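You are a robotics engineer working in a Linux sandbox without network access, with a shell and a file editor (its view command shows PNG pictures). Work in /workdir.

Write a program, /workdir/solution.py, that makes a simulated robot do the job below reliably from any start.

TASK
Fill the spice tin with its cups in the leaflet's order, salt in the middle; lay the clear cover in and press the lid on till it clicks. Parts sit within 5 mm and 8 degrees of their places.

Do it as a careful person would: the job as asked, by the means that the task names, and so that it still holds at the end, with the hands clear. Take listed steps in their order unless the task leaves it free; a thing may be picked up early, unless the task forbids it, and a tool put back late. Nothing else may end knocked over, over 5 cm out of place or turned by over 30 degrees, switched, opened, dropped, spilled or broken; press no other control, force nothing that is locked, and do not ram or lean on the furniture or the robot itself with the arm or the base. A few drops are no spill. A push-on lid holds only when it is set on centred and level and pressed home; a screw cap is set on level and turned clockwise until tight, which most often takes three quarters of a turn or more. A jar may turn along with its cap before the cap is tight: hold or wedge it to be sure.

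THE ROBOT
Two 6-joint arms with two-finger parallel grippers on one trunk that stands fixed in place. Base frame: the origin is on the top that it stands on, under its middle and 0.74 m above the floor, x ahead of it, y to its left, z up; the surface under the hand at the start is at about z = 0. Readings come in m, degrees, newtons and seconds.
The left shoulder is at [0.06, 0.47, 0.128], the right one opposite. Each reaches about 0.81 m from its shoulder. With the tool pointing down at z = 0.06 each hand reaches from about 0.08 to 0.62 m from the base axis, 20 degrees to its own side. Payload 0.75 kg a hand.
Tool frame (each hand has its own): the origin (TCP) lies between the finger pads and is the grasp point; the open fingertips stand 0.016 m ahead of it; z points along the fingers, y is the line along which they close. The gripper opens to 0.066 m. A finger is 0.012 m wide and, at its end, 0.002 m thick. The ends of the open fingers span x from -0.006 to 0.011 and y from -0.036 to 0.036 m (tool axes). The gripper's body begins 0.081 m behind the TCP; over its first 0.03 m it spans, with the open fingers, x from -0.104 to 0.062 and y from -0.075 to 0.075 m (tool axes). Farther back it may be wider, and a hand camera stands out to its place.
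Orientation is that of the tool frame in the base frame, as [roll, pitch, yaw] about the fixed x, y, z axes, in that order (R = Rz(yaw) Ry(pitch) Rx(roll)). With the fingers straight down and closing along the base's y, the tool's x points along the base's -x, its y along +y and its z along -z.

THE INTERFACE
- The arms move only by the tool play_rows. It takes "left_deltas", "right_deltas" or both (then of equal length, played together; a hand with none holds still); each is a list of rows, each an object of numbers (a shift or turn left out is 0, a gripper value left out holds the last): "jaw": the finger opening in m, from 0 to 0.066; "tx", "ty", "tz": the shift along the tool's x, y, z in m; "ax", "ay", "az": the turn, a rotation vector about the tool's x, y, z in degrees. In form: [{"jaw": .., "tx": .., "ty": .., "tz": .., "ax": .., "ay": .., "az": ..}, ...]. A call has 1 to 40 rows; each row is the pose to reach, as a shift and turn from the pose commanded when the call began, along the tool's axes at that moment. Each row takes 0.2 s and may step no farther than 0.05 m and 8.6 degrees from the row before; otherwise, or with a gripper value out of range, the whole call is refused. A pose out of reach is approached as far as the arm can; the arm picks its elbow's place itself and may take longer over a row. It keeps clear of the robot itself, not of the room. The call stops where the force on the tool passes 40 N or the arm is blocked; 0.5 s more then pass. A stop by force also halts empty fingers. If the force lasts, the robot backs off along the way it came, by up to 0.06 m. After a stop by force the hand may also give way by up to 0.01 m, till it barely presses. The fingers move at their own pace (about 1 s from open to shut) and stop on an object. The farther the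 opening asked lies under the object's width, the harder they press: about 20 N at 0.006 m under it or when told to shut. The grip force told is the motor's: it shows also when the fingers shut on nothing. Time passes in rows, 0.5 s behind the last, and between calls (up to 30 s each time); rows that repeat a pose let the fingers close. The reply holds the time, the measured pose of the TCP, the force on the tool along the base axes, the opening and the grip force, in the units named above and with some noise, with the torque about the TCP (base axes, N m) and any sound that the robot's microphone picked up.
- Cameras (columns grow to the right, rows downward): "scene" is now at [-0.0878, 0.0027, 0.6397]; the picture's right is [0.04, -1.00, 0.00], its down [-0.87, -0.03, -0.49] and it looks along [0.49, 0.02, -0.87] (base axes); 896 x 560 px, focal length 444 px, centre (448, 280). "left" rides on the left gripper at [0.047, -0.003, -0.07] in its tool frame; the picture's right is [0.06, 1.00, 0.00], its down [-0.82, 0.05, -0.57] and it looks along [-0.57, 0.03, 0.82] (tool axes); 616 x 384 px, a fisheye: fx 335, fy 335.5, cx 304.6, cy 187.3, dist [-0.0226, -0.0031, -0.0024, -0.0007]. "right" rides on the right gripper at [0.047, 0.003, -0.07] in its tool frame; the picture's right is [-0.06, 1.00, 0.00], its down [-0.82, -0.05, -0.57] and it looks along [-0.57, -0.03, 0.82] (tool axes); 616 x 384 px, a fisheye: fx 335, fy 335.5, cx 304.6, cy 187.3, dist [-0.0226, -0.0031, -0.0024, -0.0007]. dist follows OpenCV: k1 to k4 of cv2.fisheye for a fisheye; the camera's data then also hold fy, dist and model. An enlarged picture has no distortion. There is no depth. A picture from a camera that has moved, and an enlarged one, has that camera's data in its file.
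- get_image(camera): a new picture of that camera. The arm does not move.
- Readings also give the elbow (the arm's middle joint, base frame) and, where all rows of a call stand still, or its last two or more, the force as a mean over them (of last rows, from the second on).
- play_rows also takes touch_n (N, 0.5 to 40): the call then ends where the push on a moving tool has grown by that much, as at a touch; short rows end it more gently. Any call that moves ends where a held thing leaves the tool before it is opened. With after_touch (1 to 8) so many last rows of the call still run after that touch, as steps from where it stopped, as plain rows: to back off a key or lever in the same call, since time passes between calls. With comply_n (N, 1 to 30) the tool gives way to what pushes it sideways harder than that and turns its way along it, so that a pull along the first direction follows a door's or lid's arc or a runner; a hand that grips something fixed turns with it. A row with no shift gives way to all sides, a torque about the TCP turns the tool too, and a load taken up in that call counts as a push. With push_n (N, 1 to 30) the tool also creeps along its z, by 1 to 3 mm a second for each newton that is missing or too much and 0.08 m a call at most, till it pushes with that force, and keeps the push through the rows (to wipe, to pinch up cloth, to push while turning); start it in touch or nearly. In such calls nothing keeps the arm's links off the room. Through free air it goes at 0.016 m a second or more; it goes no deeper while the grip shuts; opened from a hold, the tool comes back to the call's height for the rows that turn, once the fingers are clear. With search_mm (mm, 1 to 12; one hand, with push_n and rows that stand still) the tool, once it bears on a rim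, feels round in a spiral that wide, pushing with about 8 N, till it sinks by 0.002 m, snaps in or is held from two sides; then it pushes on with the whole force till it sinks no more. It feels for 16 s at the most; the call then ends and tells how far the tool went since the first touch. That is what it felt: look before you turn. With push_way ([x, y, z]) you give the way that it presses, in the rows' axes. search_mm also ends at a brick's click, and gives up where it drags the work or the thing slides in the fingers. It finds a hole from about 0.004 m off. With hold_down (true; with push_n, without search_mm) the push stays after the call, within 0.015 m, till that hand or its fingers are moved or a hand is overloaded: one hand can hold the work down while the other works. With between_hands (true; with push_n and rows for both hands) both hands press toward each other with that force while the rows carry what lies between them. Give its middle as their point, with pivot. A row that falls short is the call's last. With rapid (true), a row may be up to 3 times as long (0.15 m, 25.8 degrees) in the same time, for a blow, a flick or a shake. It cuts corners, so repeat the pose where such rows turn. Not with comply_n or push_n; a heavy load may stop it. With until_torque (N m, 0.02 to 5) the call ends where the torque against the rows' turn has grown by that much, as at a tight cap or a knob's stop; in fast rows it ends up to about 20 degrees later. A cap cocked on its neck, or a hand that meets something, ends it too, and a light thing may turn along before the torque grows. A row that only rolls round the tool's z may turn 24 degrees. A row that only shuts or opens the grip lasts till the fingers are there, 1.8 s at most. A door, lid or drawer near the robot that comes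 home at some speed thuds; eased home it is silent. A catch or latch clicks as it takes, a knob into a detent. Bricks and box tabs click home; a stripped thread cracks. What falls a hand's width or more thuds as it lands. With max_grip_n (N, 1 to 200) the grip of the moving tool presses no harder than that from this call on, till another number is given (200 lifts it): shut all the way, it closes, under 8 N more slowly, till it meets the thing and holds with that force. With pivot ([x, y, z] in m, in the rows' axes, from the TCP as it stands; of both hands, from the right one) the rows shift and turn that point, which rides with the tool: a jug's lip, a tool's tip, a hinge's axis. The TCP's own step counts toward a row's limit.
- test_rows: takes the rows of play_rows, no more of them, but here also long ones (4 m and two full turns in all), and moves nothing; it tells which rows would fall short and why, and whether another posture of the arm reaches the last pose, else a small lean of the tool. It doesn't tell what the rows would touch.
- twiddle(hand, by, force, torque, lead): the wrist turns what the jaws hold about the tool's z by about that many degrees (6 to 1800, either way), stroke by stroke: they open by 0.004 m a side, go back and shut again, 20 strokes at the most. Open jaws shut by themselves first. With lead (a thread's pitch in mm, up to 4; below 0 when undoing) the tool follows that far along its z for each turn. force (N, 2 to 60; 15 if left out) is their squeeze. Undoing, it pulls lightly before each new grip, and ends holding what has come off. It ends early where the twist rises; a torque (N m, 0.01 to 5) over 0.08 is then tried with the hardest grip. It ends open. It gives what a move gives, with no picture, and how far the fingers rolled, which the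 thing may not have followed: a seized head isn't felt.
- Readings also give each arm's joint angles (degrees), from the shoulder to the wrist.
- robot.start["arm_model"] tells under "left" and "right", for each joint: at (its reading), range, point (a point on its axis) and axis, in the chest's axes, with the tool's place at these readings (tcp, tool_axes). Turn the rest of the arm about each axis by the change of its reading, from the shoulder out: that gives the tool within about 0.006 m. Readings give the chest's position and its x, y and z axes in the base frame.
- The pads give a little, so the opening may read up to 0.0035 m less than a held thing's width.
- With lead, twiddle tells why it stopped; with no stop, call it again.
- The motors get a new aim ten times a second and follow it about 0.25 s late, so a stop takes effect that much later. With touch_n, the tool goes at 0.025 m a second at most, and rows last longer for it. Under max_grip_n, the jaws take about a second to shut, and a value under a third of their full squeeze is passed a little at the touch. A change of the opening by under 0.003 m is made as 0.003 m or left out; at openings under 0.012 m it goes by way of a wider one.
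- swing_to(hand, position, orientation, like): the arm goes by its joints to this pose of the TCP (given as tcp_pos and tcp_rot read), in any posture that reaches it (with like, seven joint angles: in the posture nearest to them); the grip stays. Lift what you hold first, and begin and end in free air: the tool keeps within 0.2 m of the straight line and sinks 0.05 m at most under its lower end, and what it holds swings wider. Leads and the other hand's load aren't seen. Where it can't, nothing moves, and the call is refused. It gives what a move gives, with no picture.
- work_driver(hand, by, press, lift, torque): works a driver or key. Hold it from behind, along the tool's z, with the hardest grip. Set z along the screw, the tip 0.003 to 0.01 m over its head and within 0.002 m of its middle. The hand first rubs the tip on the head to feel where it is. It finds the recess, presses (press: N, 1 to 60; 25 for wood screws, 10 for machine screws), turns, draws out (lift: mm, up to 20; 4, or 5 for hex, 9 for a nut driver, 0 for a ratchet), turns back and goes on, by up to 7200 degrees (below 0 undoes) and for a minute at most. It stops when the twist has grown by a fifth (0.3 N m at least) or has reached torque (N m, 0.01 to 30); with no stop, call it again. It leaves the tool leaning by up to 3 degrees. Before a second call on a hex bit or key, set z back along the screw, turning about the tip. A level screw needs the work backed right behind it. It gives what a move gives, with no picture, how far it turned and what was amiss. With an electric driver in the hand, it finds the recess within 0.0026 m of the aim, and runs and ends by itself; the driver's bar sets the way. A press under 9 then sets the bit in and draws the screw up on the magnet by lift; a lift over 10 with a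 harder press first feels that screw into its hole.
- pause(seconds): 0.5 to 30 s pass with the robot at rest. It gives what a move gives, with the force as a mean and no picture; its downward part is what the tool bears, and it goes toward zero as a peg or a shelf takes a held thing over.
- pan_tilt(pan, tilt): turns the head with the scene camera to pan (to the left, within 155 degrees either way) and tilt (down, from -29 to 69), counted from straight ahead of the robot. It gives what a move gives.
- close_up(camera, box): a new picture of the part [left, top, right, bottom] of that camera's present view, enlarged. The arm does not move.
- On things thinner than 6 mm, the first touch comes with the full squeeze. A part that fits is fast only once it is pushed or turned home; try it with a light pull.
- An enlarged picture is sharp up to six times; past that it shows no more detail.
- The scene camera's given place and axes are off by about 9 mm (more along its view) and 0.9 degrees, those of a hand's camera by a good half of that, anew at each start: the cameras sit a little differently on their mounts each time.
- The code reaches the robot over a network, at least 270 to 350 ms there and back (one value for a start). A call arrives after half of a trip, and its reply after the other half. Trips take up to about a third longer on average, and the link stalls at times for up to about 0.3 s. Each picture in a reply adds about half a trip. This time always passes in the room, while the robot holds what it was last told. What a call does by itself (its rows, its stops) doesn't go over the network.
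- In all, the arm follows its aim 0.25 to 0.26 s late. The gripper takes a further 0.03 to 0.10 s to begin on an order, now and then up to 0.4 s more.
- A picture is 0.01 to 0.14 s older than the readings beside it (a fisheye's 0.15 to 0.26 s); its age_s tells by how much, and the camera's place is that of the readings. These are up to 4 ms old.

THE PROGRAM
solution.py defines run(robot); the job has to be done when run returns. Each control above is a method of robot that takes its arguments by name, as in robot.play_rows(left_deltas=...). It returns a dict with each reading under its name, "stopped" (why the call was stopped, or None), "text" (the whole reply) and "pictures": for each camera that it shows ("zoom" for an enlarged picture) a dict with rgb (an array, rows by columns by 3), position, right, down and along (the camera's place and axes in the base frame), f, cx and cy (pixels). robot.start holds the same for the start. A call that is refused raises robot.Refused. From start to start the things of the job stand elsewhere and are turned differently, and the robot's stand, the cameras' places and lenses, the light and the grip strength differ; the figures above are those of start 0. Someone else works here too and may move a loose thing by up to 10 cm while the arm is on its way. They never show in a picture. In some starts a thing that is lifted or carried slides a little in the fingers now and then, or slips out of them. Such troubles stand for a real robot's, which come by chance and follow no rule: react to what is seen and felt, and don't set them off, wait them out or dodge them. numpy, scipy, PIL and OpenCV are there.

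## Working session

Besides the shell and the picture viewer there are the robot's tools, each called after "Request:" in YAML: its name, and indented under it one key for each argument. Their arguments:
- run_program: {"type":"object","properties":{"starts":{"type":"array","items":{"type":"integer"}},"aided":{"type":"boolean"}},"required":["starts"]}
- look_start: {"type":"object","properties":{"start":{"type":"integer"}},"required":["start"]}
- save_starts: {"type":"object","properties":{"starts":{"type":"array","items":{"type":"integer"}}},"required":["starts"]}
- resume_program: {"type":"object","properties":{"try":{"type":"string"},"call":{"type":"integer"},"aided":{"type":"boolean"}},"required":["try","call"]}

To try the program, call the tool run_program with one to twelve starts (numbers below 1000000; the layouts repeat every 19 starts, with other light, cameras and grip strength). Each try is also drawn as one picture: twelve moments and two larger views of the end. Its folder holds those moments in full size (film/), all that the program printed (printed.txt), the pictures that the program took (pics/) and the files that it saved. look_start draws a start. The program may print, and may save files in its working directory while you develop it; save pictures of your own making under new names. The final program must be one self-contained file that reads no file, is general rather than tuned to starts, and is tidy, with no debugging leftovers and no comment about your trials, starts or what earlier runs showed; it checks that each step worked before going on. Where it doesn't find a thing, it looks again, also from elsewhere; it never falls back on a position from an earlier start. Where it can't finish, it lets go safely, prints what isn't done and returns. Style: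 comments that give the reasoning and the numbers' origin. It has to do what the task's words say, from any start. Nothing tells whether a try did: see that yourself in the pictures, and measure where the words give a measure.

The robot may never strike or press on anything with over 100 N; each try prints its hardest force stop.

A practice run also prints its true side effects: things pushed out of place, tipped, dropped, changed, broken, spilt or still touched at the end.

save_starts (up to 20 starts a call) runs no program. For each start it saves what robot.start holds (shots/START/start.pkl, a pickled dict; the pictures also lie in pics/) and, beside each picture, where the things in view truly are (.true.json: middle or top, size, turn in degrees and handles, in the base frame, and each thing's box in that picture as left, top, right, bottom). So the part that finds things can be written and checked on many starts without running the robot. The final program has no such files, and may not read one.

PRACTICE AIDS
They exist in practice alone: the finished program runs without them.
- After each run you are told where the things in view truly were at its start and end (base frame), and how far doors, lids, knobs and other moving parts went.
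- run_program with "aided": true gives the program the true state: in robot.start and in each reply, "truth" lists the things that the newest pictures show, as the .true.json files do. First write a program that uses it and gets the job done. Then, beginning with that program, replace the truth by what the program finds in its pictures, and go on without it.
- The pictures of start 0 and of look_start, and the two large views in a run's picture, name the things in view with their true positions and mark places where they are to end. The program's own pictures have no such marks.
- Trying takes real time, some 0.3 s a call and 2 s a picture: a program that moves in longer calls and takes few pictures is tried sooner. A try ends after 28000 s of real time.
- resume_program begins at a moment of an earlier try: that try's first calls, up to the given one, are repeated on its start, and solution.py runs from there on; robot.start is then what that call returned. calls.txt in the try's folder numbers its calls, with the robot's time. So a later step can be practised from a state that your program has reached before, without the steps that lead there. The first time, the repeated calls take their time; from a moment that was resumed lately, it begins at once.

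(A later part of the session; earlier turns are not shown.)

```bash
cd /workdir; wc -l src/*.py; cat b.sh; cat ed.py; cat src/p1*.py
```

```text
  227 src/p1_base.py
  263 src/p2_vision.py
  399 src/p3_arm.py
  112 src/p4_plan.py
  320 src/p5_scene.py
  375 src/p6_job.py
 1696 total
#!/bin/bash
cat src/p*.py devtail.py ${1:-tail_job.py} > solution.py; python -m pyflakes solution.py 2>/dev/null | grep -v redefinition | head; python -c "import ast;ast.parse(open('solution.py').read())"

def edit(f,*pairs):
    s=open(f).read()
    for a,b in pairs:
        assert s.count(a)==1,(f,s.count(a),a)
        s=s.replace(a,b)
    open(f,'w').write(s)
def cut(f,a,b,new):
    s=open(f).read(); i=s.index(a); j=s.index(b,i) if b else len(s)
    open(f,'w').write(s[:i]+new+s[j:])
P1,P2,P3,P4,P5,P6=('src/p%s.py'%n for n in('1_base','2_vision','3_arm','4_plan','5_scene','6_job'))
"""Fill the spice tin with its cups, lay the clear cover in and press the lid on.

All parts are round and of known size, so one picture of a rim gives a part's
whole pose.  The scene camera finds the parts and checks each step.  A hand's
camera measures a part before it is gripped, how it sits in the fingers, and
the tin before the part goes in.

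Lengths are in m, angles in degrees.  Poses are 4 x 4 matrices in the "world":
the base frame as the scene camera sees it, levelled on the tin's rim.
"""
import copy
from collections import Counter
from dataclasses import dataclass, replace
from itertools import islice, product

import cv2
import numpy as np
from scipy.ndimage import gaussian_filter1d, maximum_filter
from scipy.optimize import least_squares, linear_sum_assignment
from scipy.spatial.transform import Rotation


class Trouble(Exception):
    """A step did not work; after a new look it may be tried again."""


# ---------------------------------------------------------------- geometry

X, Y, Z = np.eye(3)


def norm(v):
    return np.linalg.norm(v, axis=-1)


def unit(v):
    return v / norm(v)[..., None]


def turn(vector):
    return Rotation.from_rotvec(vector, degrees=True).as_matrix()


def turn_of(matrix):
    return Rotation.from_matrix(matrix[:3, :3]).as_rotvec(degrees=True)


def spin(angles, axis):
    """The turn about an axis by one angle, or by each of several."""
    return turn(np.multiply.outer(angles, axis))


def toward(angle):
    """The level unit vector at this angle from the x axis."""
    a = np.radians(angle)
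    return np.stack([np.cos(a), np.sin(a), 0 * a], -1)


def heading_of(v):
    return np.degrees(np.arctan2(v[..., 1], v[..., 0]))


def between(u, v):
    return np.degrees(np.arctan2(norm(np.cross(u, v)), u @ v))


def align(u, v):
    """The least turn that takes the unit vector u to v."""
    return turn(unit(np.cross(u, v) + 1e-12 * Y) * between(u, v))


def pose(position=(0, 0, 0), axes=np.eye(3)):
    T = np.tile(np.eye(4), axes.shape[:-2] + (1, 1))
    T[..., :3, :3], T[..., :3, 3] = axes, position
    return T


def about(pivot, axes):
    """The motion that turns about a point."""
    return pose(pivot - axes @ pivot, axes)


def apply(T, points):
    """Points moved by a pose, or by each of a stack of poses."""
    shift = T[:, None, :3, 3] if T.ndim == 3 else T[:3, 3]
    return points @ T[..., :3, :3].swapaxes(-1, -2) + shift


inverse = np.linalg.inv


def down(heading, lean=0):
    """Tool axes with the fingers down.  The hand camera looks along the
    heading; a positive lean points the fingers that way, the wrist behind."""
    return spin(heading, Z) @ spin(180 - lean, Y)


# ---------------------------------------------------------------- the parts

@dataclass(frozen=True)
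class Shape:
    height: float
    radius: float
    grip_width: float
    least: float        # the least quality of a fit that shows it; the clear cover is faint
    rings: tuple        # circles seen from above: depth under the top, inner and outer radius
    wall: tuple = ()    # radius and depth of a cylinder that shows under the top


# Sizes of this tin set, measured in close-ups.  Cover and lid are held by their knobs.
TIN = Shape(0.062, 0.0915, 0, 0.45, ((0, 0.0889, 0.0915),))
CUP = Shape(0.038, 0.0285, 0.057, 0.32, ((0, 0.027, 0.0285),), (0.0278, 0.0365))
COVER = Shape(0.018, 0.0874, 0.016, 0.25, ((0, 0.008, 0.008), (0.015, 0.0874, 0.0874)), (0.008, 0.015))
LID = Shape(0.034, 0.092, 0.028, 0.33, ((0, 0.014, 0.014), (0.024, 0.0748, 0.0748), (0.024, 0.092, 0.092)))
LID_SKIRT = 0.007       # how far the shut lid reaches into the tin
TIN_BORE = TIN.rings[0][1]
TIN_FLOOR = 0.004
RING = (TIN_BORE + CUP.radius) / 2      # halfway between the middle cup and the wall
BOARD_HALF = np.array([0.155, 0.34])
BOARD_TOP = 0.012
LEAFLET_HALF = 0.22     # it stands behind the board's middle


@dataclass(frozen=True)
class Part:
    shape: Shape
    top: np.ndarray     # middle of its rim, or of its knob's top
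    axis: np.ndarray

    @property
    def foot(self):
        return self.top - self.shape.height * self.axis

    @property
    def middle(self):
        return (self.top + self.foot) / 2

    @property
    def tilt(self):
        return between(self.axis, Z)

    @property
    def lowest(self):
        return min(self.top[2], self.foot[2]) - self.shape.radius * norm(self.axis[:2])

    def flipped(self):
        return Part(self.shape, self.foot, -self.axis)

    def moved(self, T):
        return Part(self.shape, apply(T, self.top), T[:3, :3] @ self.axis)

    def circle(self, radius, depth=0, count=48):
        spokes = toward(np.arange(count) * 360 / count) @ align(Z, self.axis).T
        return self.top - depth * self.axis + radius * spokes

    def opaque(self):
        """Points round each convex piece that hides what is behind it.  Of the tin only
        the rim is given; the lid is a steel ring round a window."""
        depth, _, outer = self.shape.rings[-1]
        pieces = []
        if self.shape is not TIN:
            pieces += [np.vstack([self.circle(self.shape.grip_width / 2, d) for d in (0, self.shape.height)])]
        if self.shape in (TIN, LID):
            inner, lower = (TIN_BORE - 0.001, 0.002) if self.shape is TIN else (LID.rings[1][1], LID.height)
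            band = np.stack([self.circle(radius, d) for radius in (inner, outer) for d in (depth, lower)], 1)
            pieces += [np.vstack([band[k - 1], band[k]]) for k in range(len(band))]
        return pieces

    def gap(self, points, within=False):
        """How far the points are from the part; negative inside it.  The tin counts as solid or,
        from `within`, as a hole in something solid: so nothing can straddle its thin wall."""
        up = (points - self.top) @ self.axis
        out = norm(points - self.top - up[..., None] * self.axis)
        gaps = []
        for depth, inner, outer in self.shape.rings:
            side = inner - out if within else out - outer
            above = np.maximum(up + depth, -up - self.shape.height)
            gaps.append(np.where((side > 0) & (above > 0), np.hypot(side, above), np.maximum(side, above)))
        return np.min(gaps, 0)

    def ring(self, depth, inner, outer, count):
        points = self.circle((inner + outer) / 2, depth, count)
        spokes = unit(points - points.mean(0))
        return Outline(points, np.cross(self.axis, spokes), spokes * (outer - inner) / 2)

    def outline(self, count=96):
        return Outline.join([self.ring(*ring, count if ring[2] > 0.02 else count // 3) for ring in self.shape.rings])

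    def outline_from(self, eye):
        """A rim looks the same for two tilts; the wall's foot and sides tell them apart."""
        if not self.shape.wall:
            return self.outline()
        radius, depth = self.shape.wall
        foot = self.ring(depth, radius, radius, 96 if radius > 0.02 else 48)
        facing = ((foot.points - foot.points.mean(0)) * (eye - foot.points)).sum(1) > 0
        sides = [Outline.edge(point, point + 0.85 * depth * self.axis, 12)
                 for point in foot.points[facing != np.roll(facing, 1)]]
        over = (eye - self.top) @ self.axis     # a fallen cup may show its foot, or neither end
        return Outline.join([self.outline() if over > 0 else self.outline().only(facing),
                             foot if over < -depth else foot.only(facing), *sides])


@dataclass(frozen=True)
class Outline:
    """Points on lines that show in a picture.  A line is a band, such as a rim's
    top, that reaches by `half` to either side; for a plain edge that is zero."""
    points: np.ndarray
    along: np.ndarray
    half: np.ndarray

    @staticmethod
    def join(lines):
        return Outline(*(np.vstack([getattr(line, name) for line in lines])
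                         for name in ("points", "along", "half")))

    @staticmethod
    def edge(a, b, count):
        points = np.linspace(a, b, count + 2)[1:-1]
        return Outline(points, np.tile(unit(points[1] - points[0]), (count, 1)), 0 * points)

    def only(self, keep):
        return Outline(self.points[keep], self.along[keep], self.half[keep])

    def moved(self, T):
        return Outline(apply(T, self.points), self.along @ T[:3, :3].T, self.half @ T[:3, :3].T)
```

```bash
cd /workdir; cat src/p2*.py
```

```text
# ---------------------------------------------------------------- pictures

class View:
    """A picture and the pose of its camera."""

    def __init__(self, picture, place):
        self.place = place
        self.focal = np.array([picture["f"], picture.get("fy", picture["f"])])
        self.centre = np.array([picture["cx"], picture["cy"]]) - 0.5   # OpenCV counts from pixel middles
        self.fisheye = picture["dist"] if picture.get("model") == "fisheye" else None
        self.image = cv2.GaussianBlur(picture["rgb"].astype(np.float32), (0, 0), 0.7)

    @staticmethod
    def given_place(picture):
        axes = np.array([picture["right"], picture["down"], picture["along"]]).T
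        return pose(picture["position"], Rotation.from_matrix(axes).as_matrix())

    @property
    def eye(self):
        return self.place[:3, 3]

    def project(self, points):
        p = (points - self.eye) @ self.place[:3, :3]
        if self.fisheye is None:
            return p[..., :2] / p[..., 2:] * self.focal + self.centre
        off = norm(p[..., :2]) + 1e-12
        angle = np.minimum(np.arctan2(off, p[..., 2]), 1.4)   # the polynomial folds back farther out
        bent = angle * np.polyval([*self.fisheye[::-1], 1], angle ** 2)
        return p[..., :2] * (bent / off)[..., None] * self.focal + self.centre

    def sample(self, pixels):
        """Colours at a 2-D array of pixels; NaN outside the picture and where it is masked."""
        u = pixels.astype(np.float32)
        return cv2.remap(self.image, u[..., 0], u[..., 1], cv2.INTER_LINEAR,
                         borderMode=cv2.BORDER_CONSTANT, borderValue=(np.nan,) * 3)

    def colours(self, points):
        return self.sample(self.project(points)[None])[0]

    def mask(self, *bodies):
        """Blank out what the convex bodies round these sets of points hide, and 3 pixels more."""
        hidden = np.zeros(self.image.shape[:2], np.uint8)
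        for points in bodies:
            cv2.fillConvexPoly(hidden, cv2.convexHull(np.rint(self.project(points)).astype(np.int32)), 1)
        self.image[cv2.dilate(hidden, np.ones((7, 7))) > 0] = np.nan


def grain(colours):
    """Camera noise grows with the root of the brightness; this is 1 at a middle grey."""
    return np.sqrt(colours.mean(-1, keepdims=True) + 20) / 10


def contrast(colour_steps):
    return np.nan_to_num(norm(colour_steps)) / np.sqrt(3)


PIXEL_STEP = 0.5
FULL_SUPPORT = 1.6      # what a point gets from a sharp edge at each side of its band


def edges_across(view, pixels, normals, reach):
    """Edges that cross short lines through the pixels squarely: for each the
    line's index, the place along it, and a weight from 0 to 1."""
    places = np.arange(-reach, reach + 1e-6, PIXEL_STEP)
    lines = pixels[:, None] + places[None, :, None] * normals[:, None]
    sideways = 1.2 * normals[:, None, ::-1] * [1, -1]
    left, middle, right = (view.sample(lines + k * sideways) for k in (-1, 0, 1))
    mean = (left + middle + right) / 3
    slope = np.gradient(mean, PIXEL_STEP, axis=1) / grain(mean)
    across, along = contrast(slope), contrast((right - left) / 2.4 / grain(mean))
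    before, here, after = across[:, :-2], across[:, 1:-1], across[:, 2:]
    # 1.2 grey levels a pixel is just over the noise.
    i, j = np.nonzero((here > before) & (here >= after) & (before > 0) & (after > 0)
                      & (here > 1.2) & (along[:, 1:-1] < 0.5 * here + 0.5))
    a, b, c = before[i, j], here[i, j], after[i, j]
    peak = places[j + 1] + PIXEL_STEP * 0.5 * (a - c) / (a - 2 * b + c)
    return i, peak, b / (b + 3)


def likely_steps(slopes, index, offset, weight, x, span):
    """Steps in a fit's unknowns x that take many points on to edges, as (score, step,
    support).  A step moves the points by slopes @ step; edge k lies offset[k] pixels
    from point index[k].  Steps are drawn through random picks of edges, and refined."""
    count, free = slopes.shape
    rows = slopes[index]
    tolerance = max(0.6, span / 14)
    steps = np.zeros((1, free))
    if span > 3:
        bins = int(2 * span / PIXEL_STEP) + 3

        def bin_of(value):
            return np.clip(np.rint((value + span) / PIXEL_STEP).astype(int) + 1, 0, bins - 1)

        votes = np.zeros((count, bins))
        np.add.at(votes, (index, bin_of(offset)), weight)
        blur = tolerance / PIXEL_STEP
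        votes = np.minimum(2.5 * blur * gaussian_filter1d(votes, blur, axis=1, mode="constant"), FULL_SUPPORT)
        chance = votes[index, bin_of(offset)] ** 2 * weight
        picks = np.random.default_rng(0).choice(len(index), (1000, free), p=chance / chance.sum())
        A = rows[picks].transpose(0, 2, 1) / tolerance
        drawn = np.linalg.solve(A @ A.transpose(0, 2, 1) + np.eye(free),
                                A @ offset[picks][..., None] / tolerance - x[:, None])[..., 0]
        scores = votes[np.arange(count), bin_of(drawn @ slopes.T)].sum(1) - ((x + drawn) ** 2).sum(1) / 2
        steps = np.vstack([steps, drawn[np.argsort(-scores)[:24:2]]])
    for width in tolerance * np.array([2, 1.5, 1, 1, 1, 1]):
        agree = weight * np.exp(-((offset - steps @ rows.T) / width) ** 2 / 2)
        weighted = rows.T * agree[:, None] / width ** 2
        steps = np.linalg.solve(weighted @ rows + np.eye(free), (weighted @ offset - x)[..., None])[..., 0]
    supports = [np.minimum(np.bincount(index, row, count), FULL_SUPPORT) for row in agree]
    return [(support.sum() - ((x + step) ** 2).sum() / 2, step, support) for step, support in zip(steps, supports)]


def fit(view, outline, pivot, doubt, reach, axes=np.eye(3), rivals=4):
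    """The rigid motion that takes the outline on to the picture's edges, and its
    quality: the points' mean support by edges, from 0 to 1.

    doubt: how far it may be off (one sigma), as three shifts along the axes and
    three turns about them.  reach: how far to look, in pixels.  Each round looks
    nearer.  A near miss, such as the spice's edge taken for the rim, scores well
    from afar; so several rivals, and the guess itself, stay in the running.
    """
    basis = (np.kron(np.eye(2), axes) * doubt)[:, np.array(doubt) > 0]
    guess = np.zeros(basis.shape[1])

    def motion(x):
        step = basis @ x
        return pose(step[:3]) @ about(pivot, turn(step[3:]))

    def pixels(x, offset=0):
        return view.project(apply(motion(x), outline.points + offset))

    def normals_at(x):
        return unit(pixels(x, 1e-5 * outline.along) - pixels(x) + 1e-12)[:, ::-1] * [1, -1]

    def improve(x, span):
        middle, normals = pixels(x), normals_at(x)
        half = ((pixels(x, outline.half) - middle) * normals).sum(1)
        slopes = np.stack([((pixels(x + 1e-3 * e) - middle) * normals).sum(1) * 1e3 for e in np.eye(len(x))], 1)
        i, place, weight = edges_across(view, middle, normals, np.ceil(span + abs(half).max() + 2))
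        # An edge may be either side of a band.  Steel mirrors its surroundings, so the band may be
        # light or dark; but its outer side, against the room, shows more surely than its inner.
        index, offset, weight = np.r_[i, i], np.r_[place - half[i], place + half[i]], np.r_[weight, 0.7 * weight]
        near = abs(offset) <= span
        if near.sum() < 10:
            return [(-np.inf, x, 0 * half, middle)]
        return [(score, x + step, support, middle + normals * (slopes @ step)[:, None]) for score, step, support
                in likely_steps(slopes, index[near], offset[near], weight[near], x, span)]

    best = []
    for span in [reach / 2.5 ** k for k in range(4) if reach / 2.5 ** k > 3] + [3, 2]:
        starts = [entry[1] for entry in best] + ([guess] if span > 2 else [])
        best = []
        for entry in sorted((entry for x in starts for entry in improve(x, span)), key=lambda entry: -entry[0]):
            if len(best) < rivals and all(norm(entry[3] - other[3]).mean() > max(0.5, span / 20) for other in best):
                best.append(entry)
    _, x, support, _ = best[0]
    seen = ~np.isnan(view.sample(pixels(x)[None])[0, :, 0])
    # An outline counts for less if it is mostly out of sight, or if its edges run one way only, as wood grain does.
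    mean = support[seen].sum() / max(seen.sum(), 0.25 * len(seen))
    shares = (normals_at(x)[seen] @ toward(np.arange(0, 180, 22.5))[:, :2].T) ** 2
    weakest = (support[seen] @ shares / (shares.sum(0) + 1e-9)).min()
    return motion(x), np.sqrt(mean * min(weakest, mean)) / FULL_SUPPORT


def past(tin, eye, points):
    """Which points the tin's wall does not hide."""
    share = np.maximum((tin.top[2] - points[:, 2]) / (eye[2] - points[:, 2]), 0)
    rays = points + np.linspace(0, 1, 8)[:, None, None] * share[:, None] * (eye - points)
    radii = norm((rays - tin.top)[..., :2])
    return (radii.max(0) < TIN_BORE - 0.001) | (radii.min(0) > TIN.radius) | (share == 0)


def fit_part(view, part, shift, tilt, reach, tin=None):
    """The part where the picture shows it, and the fit's quality.  shift (one number or
    three) and tilt are the doubt; reach is in m at the part.  A tin may hide some of it."""
    outline = part.outline_from(view.eye)
    shown = past(tin, view.eye, outline.points) if tin else np.ones(len(outline.points), bool)
    if shown.mean() < 0.2:
        return part, 0
    axes = np.eye(3) if part.tilt < 45 else align(Z, part.axis)
    motion, quality = fit(view, outline.only(shown), part.top, [*np.broadcast_to(shift, 3), tilt, tilt, 0],
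                          reach * view.focal[0] / norm(part.top - view.eye), axes)
    return part.moved(motion), quality * min(shown.mean() / 0.5, 1)


class TopView:
    """A picture laid out on a level plane, to search it for outlines."""
    CELL = 0.0015
    WAYS = 8

    def __init__(self, view, low, high, z):
        self.eye, self.z, self.low = view.eye, z, np.array(low[:2])
        xs, ys = (np.arange(a, b, self.CELL) for a, b in zip(low[:2], high[:2]))
        self.grid = np.stack(np.broadcast_arrays(xs[:, None], ys[None], z), -1)
        image = view.sample(view.project(self.grid))
        dx, dy = np.gradient(image, axis=(0, 1)) / grain(image)
        # How sharp an edge runs each way, less the mean nearby: so wood grain
        # and chequered cloth, which have edges all over, count for little.
        self.edges = []
        for c, s, _ in toward(np.arange(self.WAYS) * 180 / self.WAYS):
            sharp = np.maximum(contrast(c * dy - s * dx) - 1.5 * contrast(c * dx + s * dy) - 0.5, 0)
            edge = cv2.dilate((sharp / (sharp + 3)).astype(np.float32), np.ones((2, 2)), anchor=(0, 0))
            edge = cv2.blur(edge, (2, 2))
            self.edges.append(edge - cv2.blur(edge, (17, 17)))

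    def match(self, outline):
        """For each cell, how well the outline matches with its origin there.  Its
        lengthwise and crosswise lines must both match; a long edge alone is no match."""
        totals, counts = np.zeros((2, *self.grid.shape[:2])), np.zeros(2)
        eye = (self.eye[:2] - self.low) / self.CELL
        sight = self.grid.mean((0, 1)) - self.eye
        for point, along in zip(outline.points, outline.along):
            way = int(np.rint(heading_of(along - along[2] / sight[2] * sight) / 180 * self.WAYS)) % self.WAYS
            scale = (self.eye[2] - self.z) / (self.eye[2] - self.z - point[2])   # parallax
            row, column = eye + (point[:2] / self.CELL - eye) * scale
            crosswise = 1 <= 4 * way / self.WAYS < 3
            counts[crosswise] += 1
            totals[crosswise] += cv2.warpAffine(self.edges[way], np.array([[scale, 0, column], [0, scale, row]]),
                                                self.grid.shape[1::-1],
                                                flags=cv2.INTER_NEAREST | cv2.WARP_INVERSE_MAP)
        means = totals / np.maximum(counts, 1)[:, None, None]
        return 0.75 * means.min(0) + 0.25 * means.max(0)

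    def peaks(self, outlines, count):
        """The best matches of any of the outlines, as (score, place, which outline)."""
        scores = np.array([self.match(outline) for outline in outlines])
        best = scores.max(0)
        cells = np.argwhere((best == maximum_filter(best, 15)) & (best > 0))
        cells = sorted(map(tuple, cells), key=lambda cell: -best[cell])[:count]
        return [(best[cell], self.grid[cell], scores[:, cell[0], cell[1]].argmax()) for cell in cells]


def search(view, shape, low, high, count, heights, axes=(Z,), doubt=(0.006, 4)):
    """Parts of this shape between two corners, with their top near one of the heights and
    their axis near one of the axes: the best `count` as (quality, part), the best first."""
    top_view = TopView(view, np.array(low[:2]) - shape.radius, np.array(high[:2]) + shape.radius, heights[0])
    guesses = [Part(shape, (z - heights[0]) * Z, axis) for z, axis in product(heights, axes)]
    found = []
    for _, place, which in top_view.peaks([guess.outline(36) for guess in guesses], count):
        part, quality = fit_part(view, guesses[which].moved(pose(place)), *doubt, doubt[0])
        found.append((quality, part))
    return sorted(found, key=lambda entry: -entry[0])


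def leaning(tilts, ways):
    return [spin(tilt, toward(way)) @ Z for tilt in tilts for way in np.arange(ways) * 360 / ways]


def search_fallen(view, shape, point, reach):
    """Rough matches for a part that lies any way up within reach of a point, the best first."""
    centre = np.r_[point[:2], 0.05]
    top_view = TopView(view, centre - reach - shape.radius, centre + reach + shape.radius, centre[2])
    axes = leaning([10, 20, 30], 12)
    if shape is CUP:    # most lie flat, and then look the same both ways round
        axes = leaning([22], 8) + leaning([45, 68], 16) + leaning([90], 48)[:24]
    found = []
    for rise, axis in product((-0.02, 0.005, 0.03), [Z] + axes):
        guess = Part(shape, rise * Z + shape.height / 2 * axis, axis)
        outline = guess.outline_from(view.eye - centre).only(slice(None, None, 3))
        found += [(score, guess.moved(pose(place))) for score, place, _ in top_view.peaks([outline], 3)]
    return [part for _, part in sorted(found, key=lambda entry: -entry[0])]
```

```bash
cd /workdir; cat src/p3*.py
```

```text
# ---------------------------------------------------------------- the arms

WIDE_OPEN = 0.066
FINGER_END = 0.016      # along the tool's z
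# The middle of the 10 mm of finger pad that hold a part, in tool axes.
PAD = np.array([0.0035, 0, 0.011])


def finger(opening, side, heights):
    """Corners of one finger's cross-sections at these heights over its end, in tool
    axes.  It is a wedge, 11 x 2 mm at its end; the slopes are from its silhouette."""
    inner = opening / 2 + 0.001
    return np.array([[x, side * y, FINGER_END - h] for h in heights
                     for x in (-0.002 - 0.3 * h, 0.0087 + 0.225 * h)
                     for y in (inner, inner + 0.002 + 0.33 * h)])


def finger_points(opening):
    heights = np.r_[0:0.016:0.002, 0.016:0.066:0.005]
    return np.vstack([finger(opening, side, heights) for side in (1, -1)])


# Points on the gripper's rail, its camera, the bracket opposite and the wrist, in tool axes.
BODY = np.array([*product((-0.025, 0.025), np.linspace(-0.075, 0.075, 7), (-0.081, -0.11, -0.14)),
                 *product([0.062], (-0.022, 0.022), np.linspace(-0.062, -0.17, 5)),
                 *product([-0.105], (-0.022, 0.022), np.linspace(-0.09, -0.195, 5)),
                 *product((-0.03, 0.03), (-0.03, 0.03), (-0.17, -0.2, -0.23))])
CLEAR = BOARD_TOP + TIN.height + 0.016      # all sweeps of the hand keep over this height


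def width_of(held):
    """How wide a part is between the fingers, given in tool axes."""
    return held.shape.height if abs(held.axis[1]) > 0.7 else held.shape.grip_width


def fingertip_outline(opening):
    """The three edges of each fingertip that the hand's camera sees against the room."""
    edges = []
    for side in (1, -1):
        y = side * (opening / 2 + 0.001)
        back, front = np.array([-0.002, y, FINGER_END]), np.array([0.0087, y, FINGER_END])
        rib = front + side * 0.0015 * Y
        edges += [Outline.edge(back, front, 12),
                  Outline.edge(back, back + 0.014 * np.array([-0.17, 0, -1]), 12),
                  Outline.edge(rib, rib + 0.014 * np.array([0.225, side * 0.33, -1]), 12)]
    return Outline.join(edges)


class Linkage:
    """Kinematics of one arm: waist, shoulder, elbow and a three-axis wrist.
    The angles are the waist's heading, the upper arm's rise, the elbow's bend,
    and the wrist's roll, pitch and roll."""

    def __init__(self, model, chest):
        shoulder, elbow, wrist = np.array(model["point"])[[1, 3, 5]]
        self.shoulder = shoulder + chest
        self.upper, self.fore, self.hand = norm(np.diff([shoulder, elbow, wrist, model["tcp"]], axis=0))

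    @staticmethod
    def _links(waist, rise, bend):
        upper = spin(waist, Z) @ spin(-rise, Y)
        return upper, upper @ spin(bend, Y)

    def pose_at(self, angles):
        upper, fore = self._links(*angles[:3])
        hand = fore @ Rotation.from_euler("XYX", angles[3:], degrees=True).as_matrix()
        return pose(self.shoulder + (self.upper * upper + self.fore * fore + self.hand * hand) @ X,
                    hand @ spin(90, Y))

    def wrist(self, T):
        """The wrist's centre, counted from the shoulder."""
        return T[..., :3, 3] - self.hand * T[..., :3, 2] - self.shoulder

    def angles_at(self, T):
        w = self.wrist(T)
        cosine = (norm(w) ** 2 - self.upper ** 2 - self.fore ** 2) / (2 * self.upper * self.fore)
        bend = np.arccos(np.clip(cosine, -1, 1))
        rise = (np.arctan2(w[..., 2], norm(w[..., :2]))
                + np.arctan2(self.fore * np.sin(bend), self.upper + self.fore * np.cos(bend)))
        arm = [heading_of(w), np.degrees(rise), np.degrees(bend)]
        hand = self._links(*arm)[1].swapaxes(-1, -2) @ T[..., :3, :3] @ spin(-90, Y)
        return np.concatenate([np.stack(arm, -1), Rotation.from_matrix(hand).as_euler("XYX", degrees=True)], -1)

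    def to_polar(self, T):
        """The wrist's heading and radius, the tool's height, and its yaw from that
        heading, its lean and its side tilt.  Straight lines in these keep a cup
        level and the wrist in reach, and never roll it through its stop."""
        w = self.wrist(T)
        axes = spin(-heading_of(w), Z) @ T[:3, :3] @ spin(180, Y)
        return np.r_[heading_of(w), norm(w[:2]), T[2, 3], Rotation.from_matrix(axes).as_euler("ZYX", degrees=True)]

    def from_polar(self, c):
        axes = spin(c[0], Z) @ Rotation.from_euler("ZYX", c[3:], degrees=True).as_matrix() @ spin(180, Y)
        hand = self.hand * axes[:, 2]
        height = c[2] - hand[2] - self.shoulder[2]
        radius = min(c[1], np.sqrt((self.upper + self.fore - 0.003) ** 2 - height ** 2))
        return pose(self.shoulder + radius * toward(c[0]) + height * Z + hand, axes)


class Arm:
    """One arm with its camera, steered by true poses in the world."""
    # A joint is taken to reverse only for more than its stick-slip jumps.
    DEADBAND = np.array([0.06, 0.3, 0.15, 0.1, 0.1, 0.2])
    # Feedback is bounded, so that a blocked hand presses with a few newtons only.
    TRIM_LIMIT = np.array([0.6, 1.2, 1.2, 1, 1, 1])

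    def __init__(self, robot, side):
        self.robot, self.side = robot, side
        self.link = Linkage(robot.start["arm_model"][side], robot.start["chest position"])
        self.inward = -np.sign(self.link.shoulder[1])
        self.offsets, self.shift = np.zeros(6), np.zeros(3)     # true less read; see calibrate
        self.calibrated = self.clicked = False
        self.way, self.trim = np.zeros(6), np.zeros(6)
        self.held = None                                        # the part in the fingers, in tool axes
        self.shunned = []                                       # poses at which something went wrong
        self.given_mount = inverse(self._take(robot.start)) @ View.given_place(robot.start["pictures"][side])
        self.mount = self.given_mount
        self.aim = self._likely_aim()

    def _take(self, reply):
        axes = Rotation.from_euler("xyz", reply[self.side + "_tcp_rot"], degrees=True).as_matrix()
        reading = pose(reply[self.side + "_tcp_pos"], axes)
        self.angles = self.link.angles_at(reading)
        self.opening = reply[self.side + "_opening"]
        self.push = reply[self.side + "_ft_force"][2]       # friction shows in it with up to 5 N
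        return reading

    def _likely_aim(self):
        return self.link.pose_at(self.angles + self._lag(self.angles))

    def pose_at(self, angles):
        return pose(self.shift) @ self.link.pose_at(angles + self.offsets)

    def angles_at(self, T):
        return self.link.angles_at(pose(-self.shift) @ T) - self.offsets

    @property
    def pose(self):
        return self.pose_at(self.angles)

    def strain(self, poses):
        """For each pose, how near it is to the arm's limits: 0 for easy, inf for out of reach."""
        waist, rise, bend, _, pitch, roll = self.angles_at(poses).T
        hand = apply(poses, np.vstack([BODY, PAD])) - self.shift - self.link.shoulder
        from_base = np.where(hand[..., 2] < 0.07, norm(hand[..., :2]), 1).min(1)
        # Value, where it begins to count, and limit.  The limits lie a little inside the joints'
        # ranges; the waist swings inward by 76 degrees, and the arm's own base is 0.11 m in radius.
        limits = [(-bend, -50, -18), (waist * self.inward, 66, 74.5), (-waist * self.inward, 20, 60),
                  (-rise, -20, -12), (bend, 130, 155), (pitch, 110, 122), (-pitch, -30, -15),
                  (abs(roll), 60, 165), (-from_base, -0.16, -0.115)]
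        shares = np.array([np.maximum(value - easy, 0) / (limit - easy) for value, easy, limit in limits])
        costs = np.where(shares.max(0) > 1, np.inf, (shares ** 2).sum(0))
        for T in self.shunned:
            alike = (poses[:, :3, :3] * T[:3, :3]).sum((1, 2)) > 1 + 2 * np.cos(np.radians(25))
            costs += 2 * (alike & (norm(poses[:, :3, 3] - T[:3, 3]) < 0.1))
        return costs

    # ---- moving

    def _lag(self, angles):
        """How far the soft joints stay behind their aims: by the arm's weight, and
        by friction against the way they last turned.  Both grow with the radius."""
        radius = self.link.upper * toward(angles[1])[0] + self.link.fore * toward(angles[1] - angles[2])[0]
        sag = np.array([0, 2.7 * radius - 0.15, -0.5, 0, 0, 0])
        friction = np.array([0.18, 1.55 * radius, 0.42, 0.15, 0.25, 0.12])
        return sag + self.way * friction

    def play(self, aims, jaw=None, **options):
        """Command these poses in turn, in rows within the interface's limits."""
        steps = [self.aim]
        for aim in aims:
            start = steps[-1]
            change = inverse(start) @ aim
            shift, angle = change[:3, 3], turn_of(change)
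            count = int(max(norm(shift) / 0.045, norm(angle) / 8.2)) + 1
            steps += [start @ pose(shift * k / count, turn(angle * k / count)) for k in range(1, count + 1)]
        for first in range(1, len(steps), 40):
            chunk = steps[first:first + 40]
            rows = []
            for aim in chunk:
                change = inverse(self.aim) @ aim
                rows.append(dict(zip(("tx", "ty", "tz", "ax", "ay", "az"),
                                     map(float, np.r_[change[:3, 3], turn_of(change)]))))
                if jaw is not None:
                    rows[-1]["jaw"] = float(jaw)
            reply = self.robot.play_rows(**{self.side + "_deltas": rows}, **options)
            self._take(reply)
            self.clicked |= any(word in reply["text"].partition("heard:")[2] for word in ("snap", "click"))
            self.aim = chunk[-1]
            if reply["stopped"] or "out of reach" in reply["text"]:     # the later rows were not played
                self.aim = self._likely_aim()
                break
        return reply

    def follow(self, poses):
        """Pass through true poses, aiming ahead of each joint by its lag."""
        aims, turned_at = [], self.angles
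        last_way = self.way
        # A joint without weight on it keeps its place best with its aim in the middle of its play.
        self.way = self.way * [0, 1, 1, 0, 0, 0]
        for T in poses:
            angles = self.angles_at(T)
            turned = abs(angles - turned_at) > self.DEADBAND
            self.way = np.where(turned, np.sign(angles - turned_at), self.way)
            turned_at = np.where(turned, angles, turned_at)
            aims.append(self.link.pose_at(angles + self._lag(angles) + self.trim * (self.way == last_way)))
        self.trim = self.trim * (self.way == last_way)
        reply = self.play(aims)
        if reply["stopped"]:
            raise Trouble(f"the {self.side} arm was {reply['stopped']}")

    def step(self, T, pace=0.008):
        """A short straight move, by `pace` a row; what it misses by trims the next."""
        start = self.pose
        change = inverse(start) @ T
        count = int(max(norm(change[:3, 3]) / pace, norm(turn_of(change)) / 5)) + 1
        self.follow([start @ pose(change[:3, 3] * s, turn(turn_of(change) * s))
                     for s in np.arange(1, count + 1) / count])
        self.trim = np.clip(self.trim + 0.6 * (self.angles_at(T) - self.angles), -self.TRIM_LIMIT, self.TRIM_LIMIT)

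    def ease(self, T, back=Z, aside=0.0012, stride=0.03):
        """Come down to a pose along the line from `back`, in steps that shrink, since the
        joints' friction lets each miss by some 3 mm in height.  Ends within `aside` of
        the line if it can.  Returns the height left, which is large if the way was blocked."""
        point = PAD if self.held is None else self.held.foot

        def miss():
            off = apply(self.pose, point) - apply(T, point)
            return off[2] / back[2], norm(off - off[2] / back[2] * back)

        stalls = there = 0
        for _ in range(20):
            height, off_line = miss()
            there += height < 0.002
            if abs(height) < 0.002 and off_line < aside or there > 4:
                break
            left = max(min(0.3 * height, height - 0.005), height - stride, 0)
            self.step(pose(left * back) @ T)
            stalls = stalls + 1 if height > 0.002 and height - miss()[0] < 0.001 else 0
            if stalls > 2 or self.push > 10 and miss()[0] > left + 0.002:
                self.trim = np.zeros(6)     # blocked: stop pressing
                self.follow([self.pose])
                break
        return miss()[0]

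    def sweep(self, start, end, upright=0):
        """Poses along a sweep round the shoulder that starts and ends gently, and does its rising
        early and its sinking late.  With `upright`, the hand straightens up on the way."""
        a, b = (self.link.to_polar(pose(-self.shift) @ T) for T in (start, end))
        length = np.hypot(np.radians(b[0] - a[0]) * max(a[1], b[1]), norm((b - a)[1:3]))
        count = int(max(length / 0.022, abs(b[0] + b[3] - a[0] - a[3]) / 5, norm((b - a)[4:]) / 4)) + 3
        poses = []
        for s in (1 - np.cos(np.pi * np.arange(1, count + 1) / count)) / 2:
            c = a + s * (b - a)
            c[2] = a[2] + (b[2] - a[2]) * (s ** 3 if b[2] < a[2] else 1 - (1 - s) ** 3)
            c[4:] *= 1 - upright * np.sin(np.pi * s)
            poses.append(pose(self.shift) @ self.link.from_polar(c))
        return poses

    def route(self, start, end):
        """Straight up till the whole hand is over the tin, across, and straight down."""
        hand = np.vstack([BODY, finger_points(self.opening)])
        up, down_to = ([pose(rise * Z) @ T for rise in np.linspace(0, lift, int(np.ceil(lift / 0.012)) + 1)]
                       for T in (start, end) for lift in [max(CLEAR - apply(T, hand)[:, 2].min(), 0)])
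        across = self.sweep(up[-1], down_to[-1])
        pitches = self.angles_at(np.array(across))[:, 4]
        if pitches.max() > 122 or pitches.min() < 12:       # the wrist cannot keep that lean all the way
            across = self.sweep(up[-1], down_to[-1], 1)
        return up[1:] + across + down_to[-2::-1]

    def travel(self, T):
        self.trim = np.zeros(6)
        self.follow(self.route(self.pose, T))
        miss = norm((self.pose - T)[:3, 3])
        if miss > 0.03:
            raise Trouble(f"the {self.side} arm stayed {miss * 1000:.0f} mm short of its goal")

    def rest_pose(self):
        """Straight ahead of its shoulder, the arm hides nothing from the scene camera."""
        return pose(self.link.shoulder * [1, 1, 0] + [0.25, 0, 0.21], down(0))

    def swing_to_rest(self):
        """A swing takes an absolute pose, so after it the command is known exactly."""
        rest = self.rest_pose()
        try:
            self._take(self.robot.swing_to(
                hand=self.side, position=rest[:3, 3].tolist(), like=[0, -20, 0, 115, 0, 85, 0],
                orientation=Rotation.from_matrix(rest[:3, :3]).as_euler("xyz", degrees=True).tolist()))
            self.aim = rest
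        except self.robot.Refused:
            self.travel(rest)

    def set_jaw(self, opening):
        self.play([self.aim], jaw=opening)

    def holds(self):
        """Whether the fingers still stand as wide as the part; the pads give by up to 3.5 mm."""
        if self.held is not None and self.opening < width_of(self.held) - 0.006:
            self.held = None
        return self.held is not None

    # ---- seeing

    def snap(self):
        picture = self.robot.get_image(camera=self.side)["pictures"][self.side]
        self.angles = self.link.angles_at(View.given_place(picture) @ inverse(self.given_mount))
        return picture

    def viewpoints(self, point, distance, wishes):
        """Easy poses that show a point from this far, each as near as it can be to a wished heading and lean."""
        ahead = heading_of(point - self.link.shoulder)
        headings, leans = np.array(list(product(ahead + np.arange(-120, 121, 10), range(-30, 21, 5)))).T
        axes = down(headings, leans)
        sight = self.mount[:3, 3] + distance * (spin(8, Y) @ self.mount[:3, 2])     # a little over the fingertips
        poses = pose(point - axes @ sight, axes)
        good = (self.strain(poses) < 1.5) & (poses[:, 2, 3] > BOARD_TOP + TIN.height + 0.06)
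        misses = [np.hypot(((headings - heading + 180) % 360 - 180) / 2, leans - lean) for heading, lean in wishes]
        return [poses[good][k] for k in dict.fromkeys(miss[good].argmin() for miss in misses if good.any())]

    def finger_pieces(self, T):
        """The fingers in short pieces, since the fisheye bends their edges."""
        return [apply(T, finger(self.opening, side, (height, height + 0.012)))
                for side in (1, -1) for height in np.arange(0, 0.07, 0.012)]

    def view(self, picture, angles, masked=True):
        """A picture taken at these joint readings, with the fingers masked out."""
        T = self.pose_at(angles)
        view = View(picture, T @ self.mount)
        if masked:
            view.mask(*self.finger_pieces(T))
        return view

    def look(self, masked=True):
        return self.view(self.snap(), self.angles, masked)


# ---------------------------------------------------------------- calibration

def find_mount(arm, pictures):
    """Where the camera sits on the hand, from the fingertips.  They are black and
    keep their place, so the brightest of several pictures shows them cleanly."""
    view = View({**pictures[0], "rgb": np.max([picture["rgb"] for picture in pictures], 0)}, arm.given_mount)
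    motion, quality = fit(view, fingertip_outline(arm.opening), view.eye,
                          [0.005, 0.005, 0.008, 0.5, 0.5, 0.5], 50, view.place[:3, :3], rivals=10)
    if quality < 0.4:
        raise Trouble(f"the {arm.side} fingertips were not made out")
    return inverse(motion) @ arm.given_mount


def solve_offsets(arm, tin, sightings):
    """Joint offsets, the shoulder's shift and the camera's turn that best explain
    the sightings: (joint readings, the tin in the camera's axes).  Returns the
    median miss.  The doubts follow the errors that the robot's description gives."""
    doubt = np.r_[1, 0.7, 0.7, 3, 2, 2.5, 0.015, 0.015, 0.008, 0.5, 0.5, 0.5]
    mount = arm.mount

    def misses(x):
        values = x * doubt
        arm.offsets, arm.shift = values[:6], values[6:9]
        arm.mount = about(PAD, turn(values[9:])) @ mount
        seen = [part.moved(arm.pose_at(angles) @ arm.mount) for angles, part in sightings]
        return np.array([np.r_[part.top - tin.top, np.cross(part.axis, tin.axis)[:2]] for part in seen])

    noise = np.array([0.0007] * 3 + [np.radians(0.5)] * 2)

    def residuals(x):
        scaled = (misses(x) / noise).ravel()
        return np.r_[scaled / (1 + scaled ** 2 / 9) ** 0.25, x]     # a stray sighting counts for less

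    return np.median(norm(misses(least_squares(residuals, np.zeros(len(doubt))).x)[:, :3]))


def calibrate(arm, tin):
    """The readings are some millimetres and degrees off the truth.  Look at the tin
    from several sides, and solve for the errors."""
    arm.offsets, arm.shift, arm.mount = np.zeros(6), np.zeros(3), arm.given_mount
    shots, sightings = [], []
    ahead = heading_of(tin.top - arm.link.shoulder)
    wishes = np.array([(0, 5), (65, -12), (110, -20), (-20, -20), (-65, -10), (-110, -20)]) + [ahead, 0]
    for T in arm.viewpoints(tin.top, 0.25, wishes):
        arm.travel(T)
        shots.append((arm.snap(), arm.angles))
    if not shots:
        raise Trouble(f"the {arm.side} hand cannot get round the tin to look at it")
    arm.mount = find_mount(arm, [picture for picture, _ in shots])
    heights = tin.top[2] + np.array([0, -0.008, 0.008, -0.016, 0.016])
    for picture, angles in shots:
        view = arm.view(picture, angles)
        for quality, seen in search(view, TIN, tin.top - 0.06, tin.top + 0.06, 2, heights, doubt=(0.012, 4))[:1]:
            if quality > 0.45:
                sightings.append((angles, seen.moved(inverse(view.place))))
    if len(sightings) < 4:
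        raise Trouble(f"the {arm.side} hand saw the tin only {len(sightings)} times")
    miss = solve_offsets(arm, tin, sightings)
    if miss > 0.002:
        raise Trouble(f"the {arm.side} hand's views of the tin disagree by {miss * 1000:.1f} mm")
    arm.calibrated = True
```

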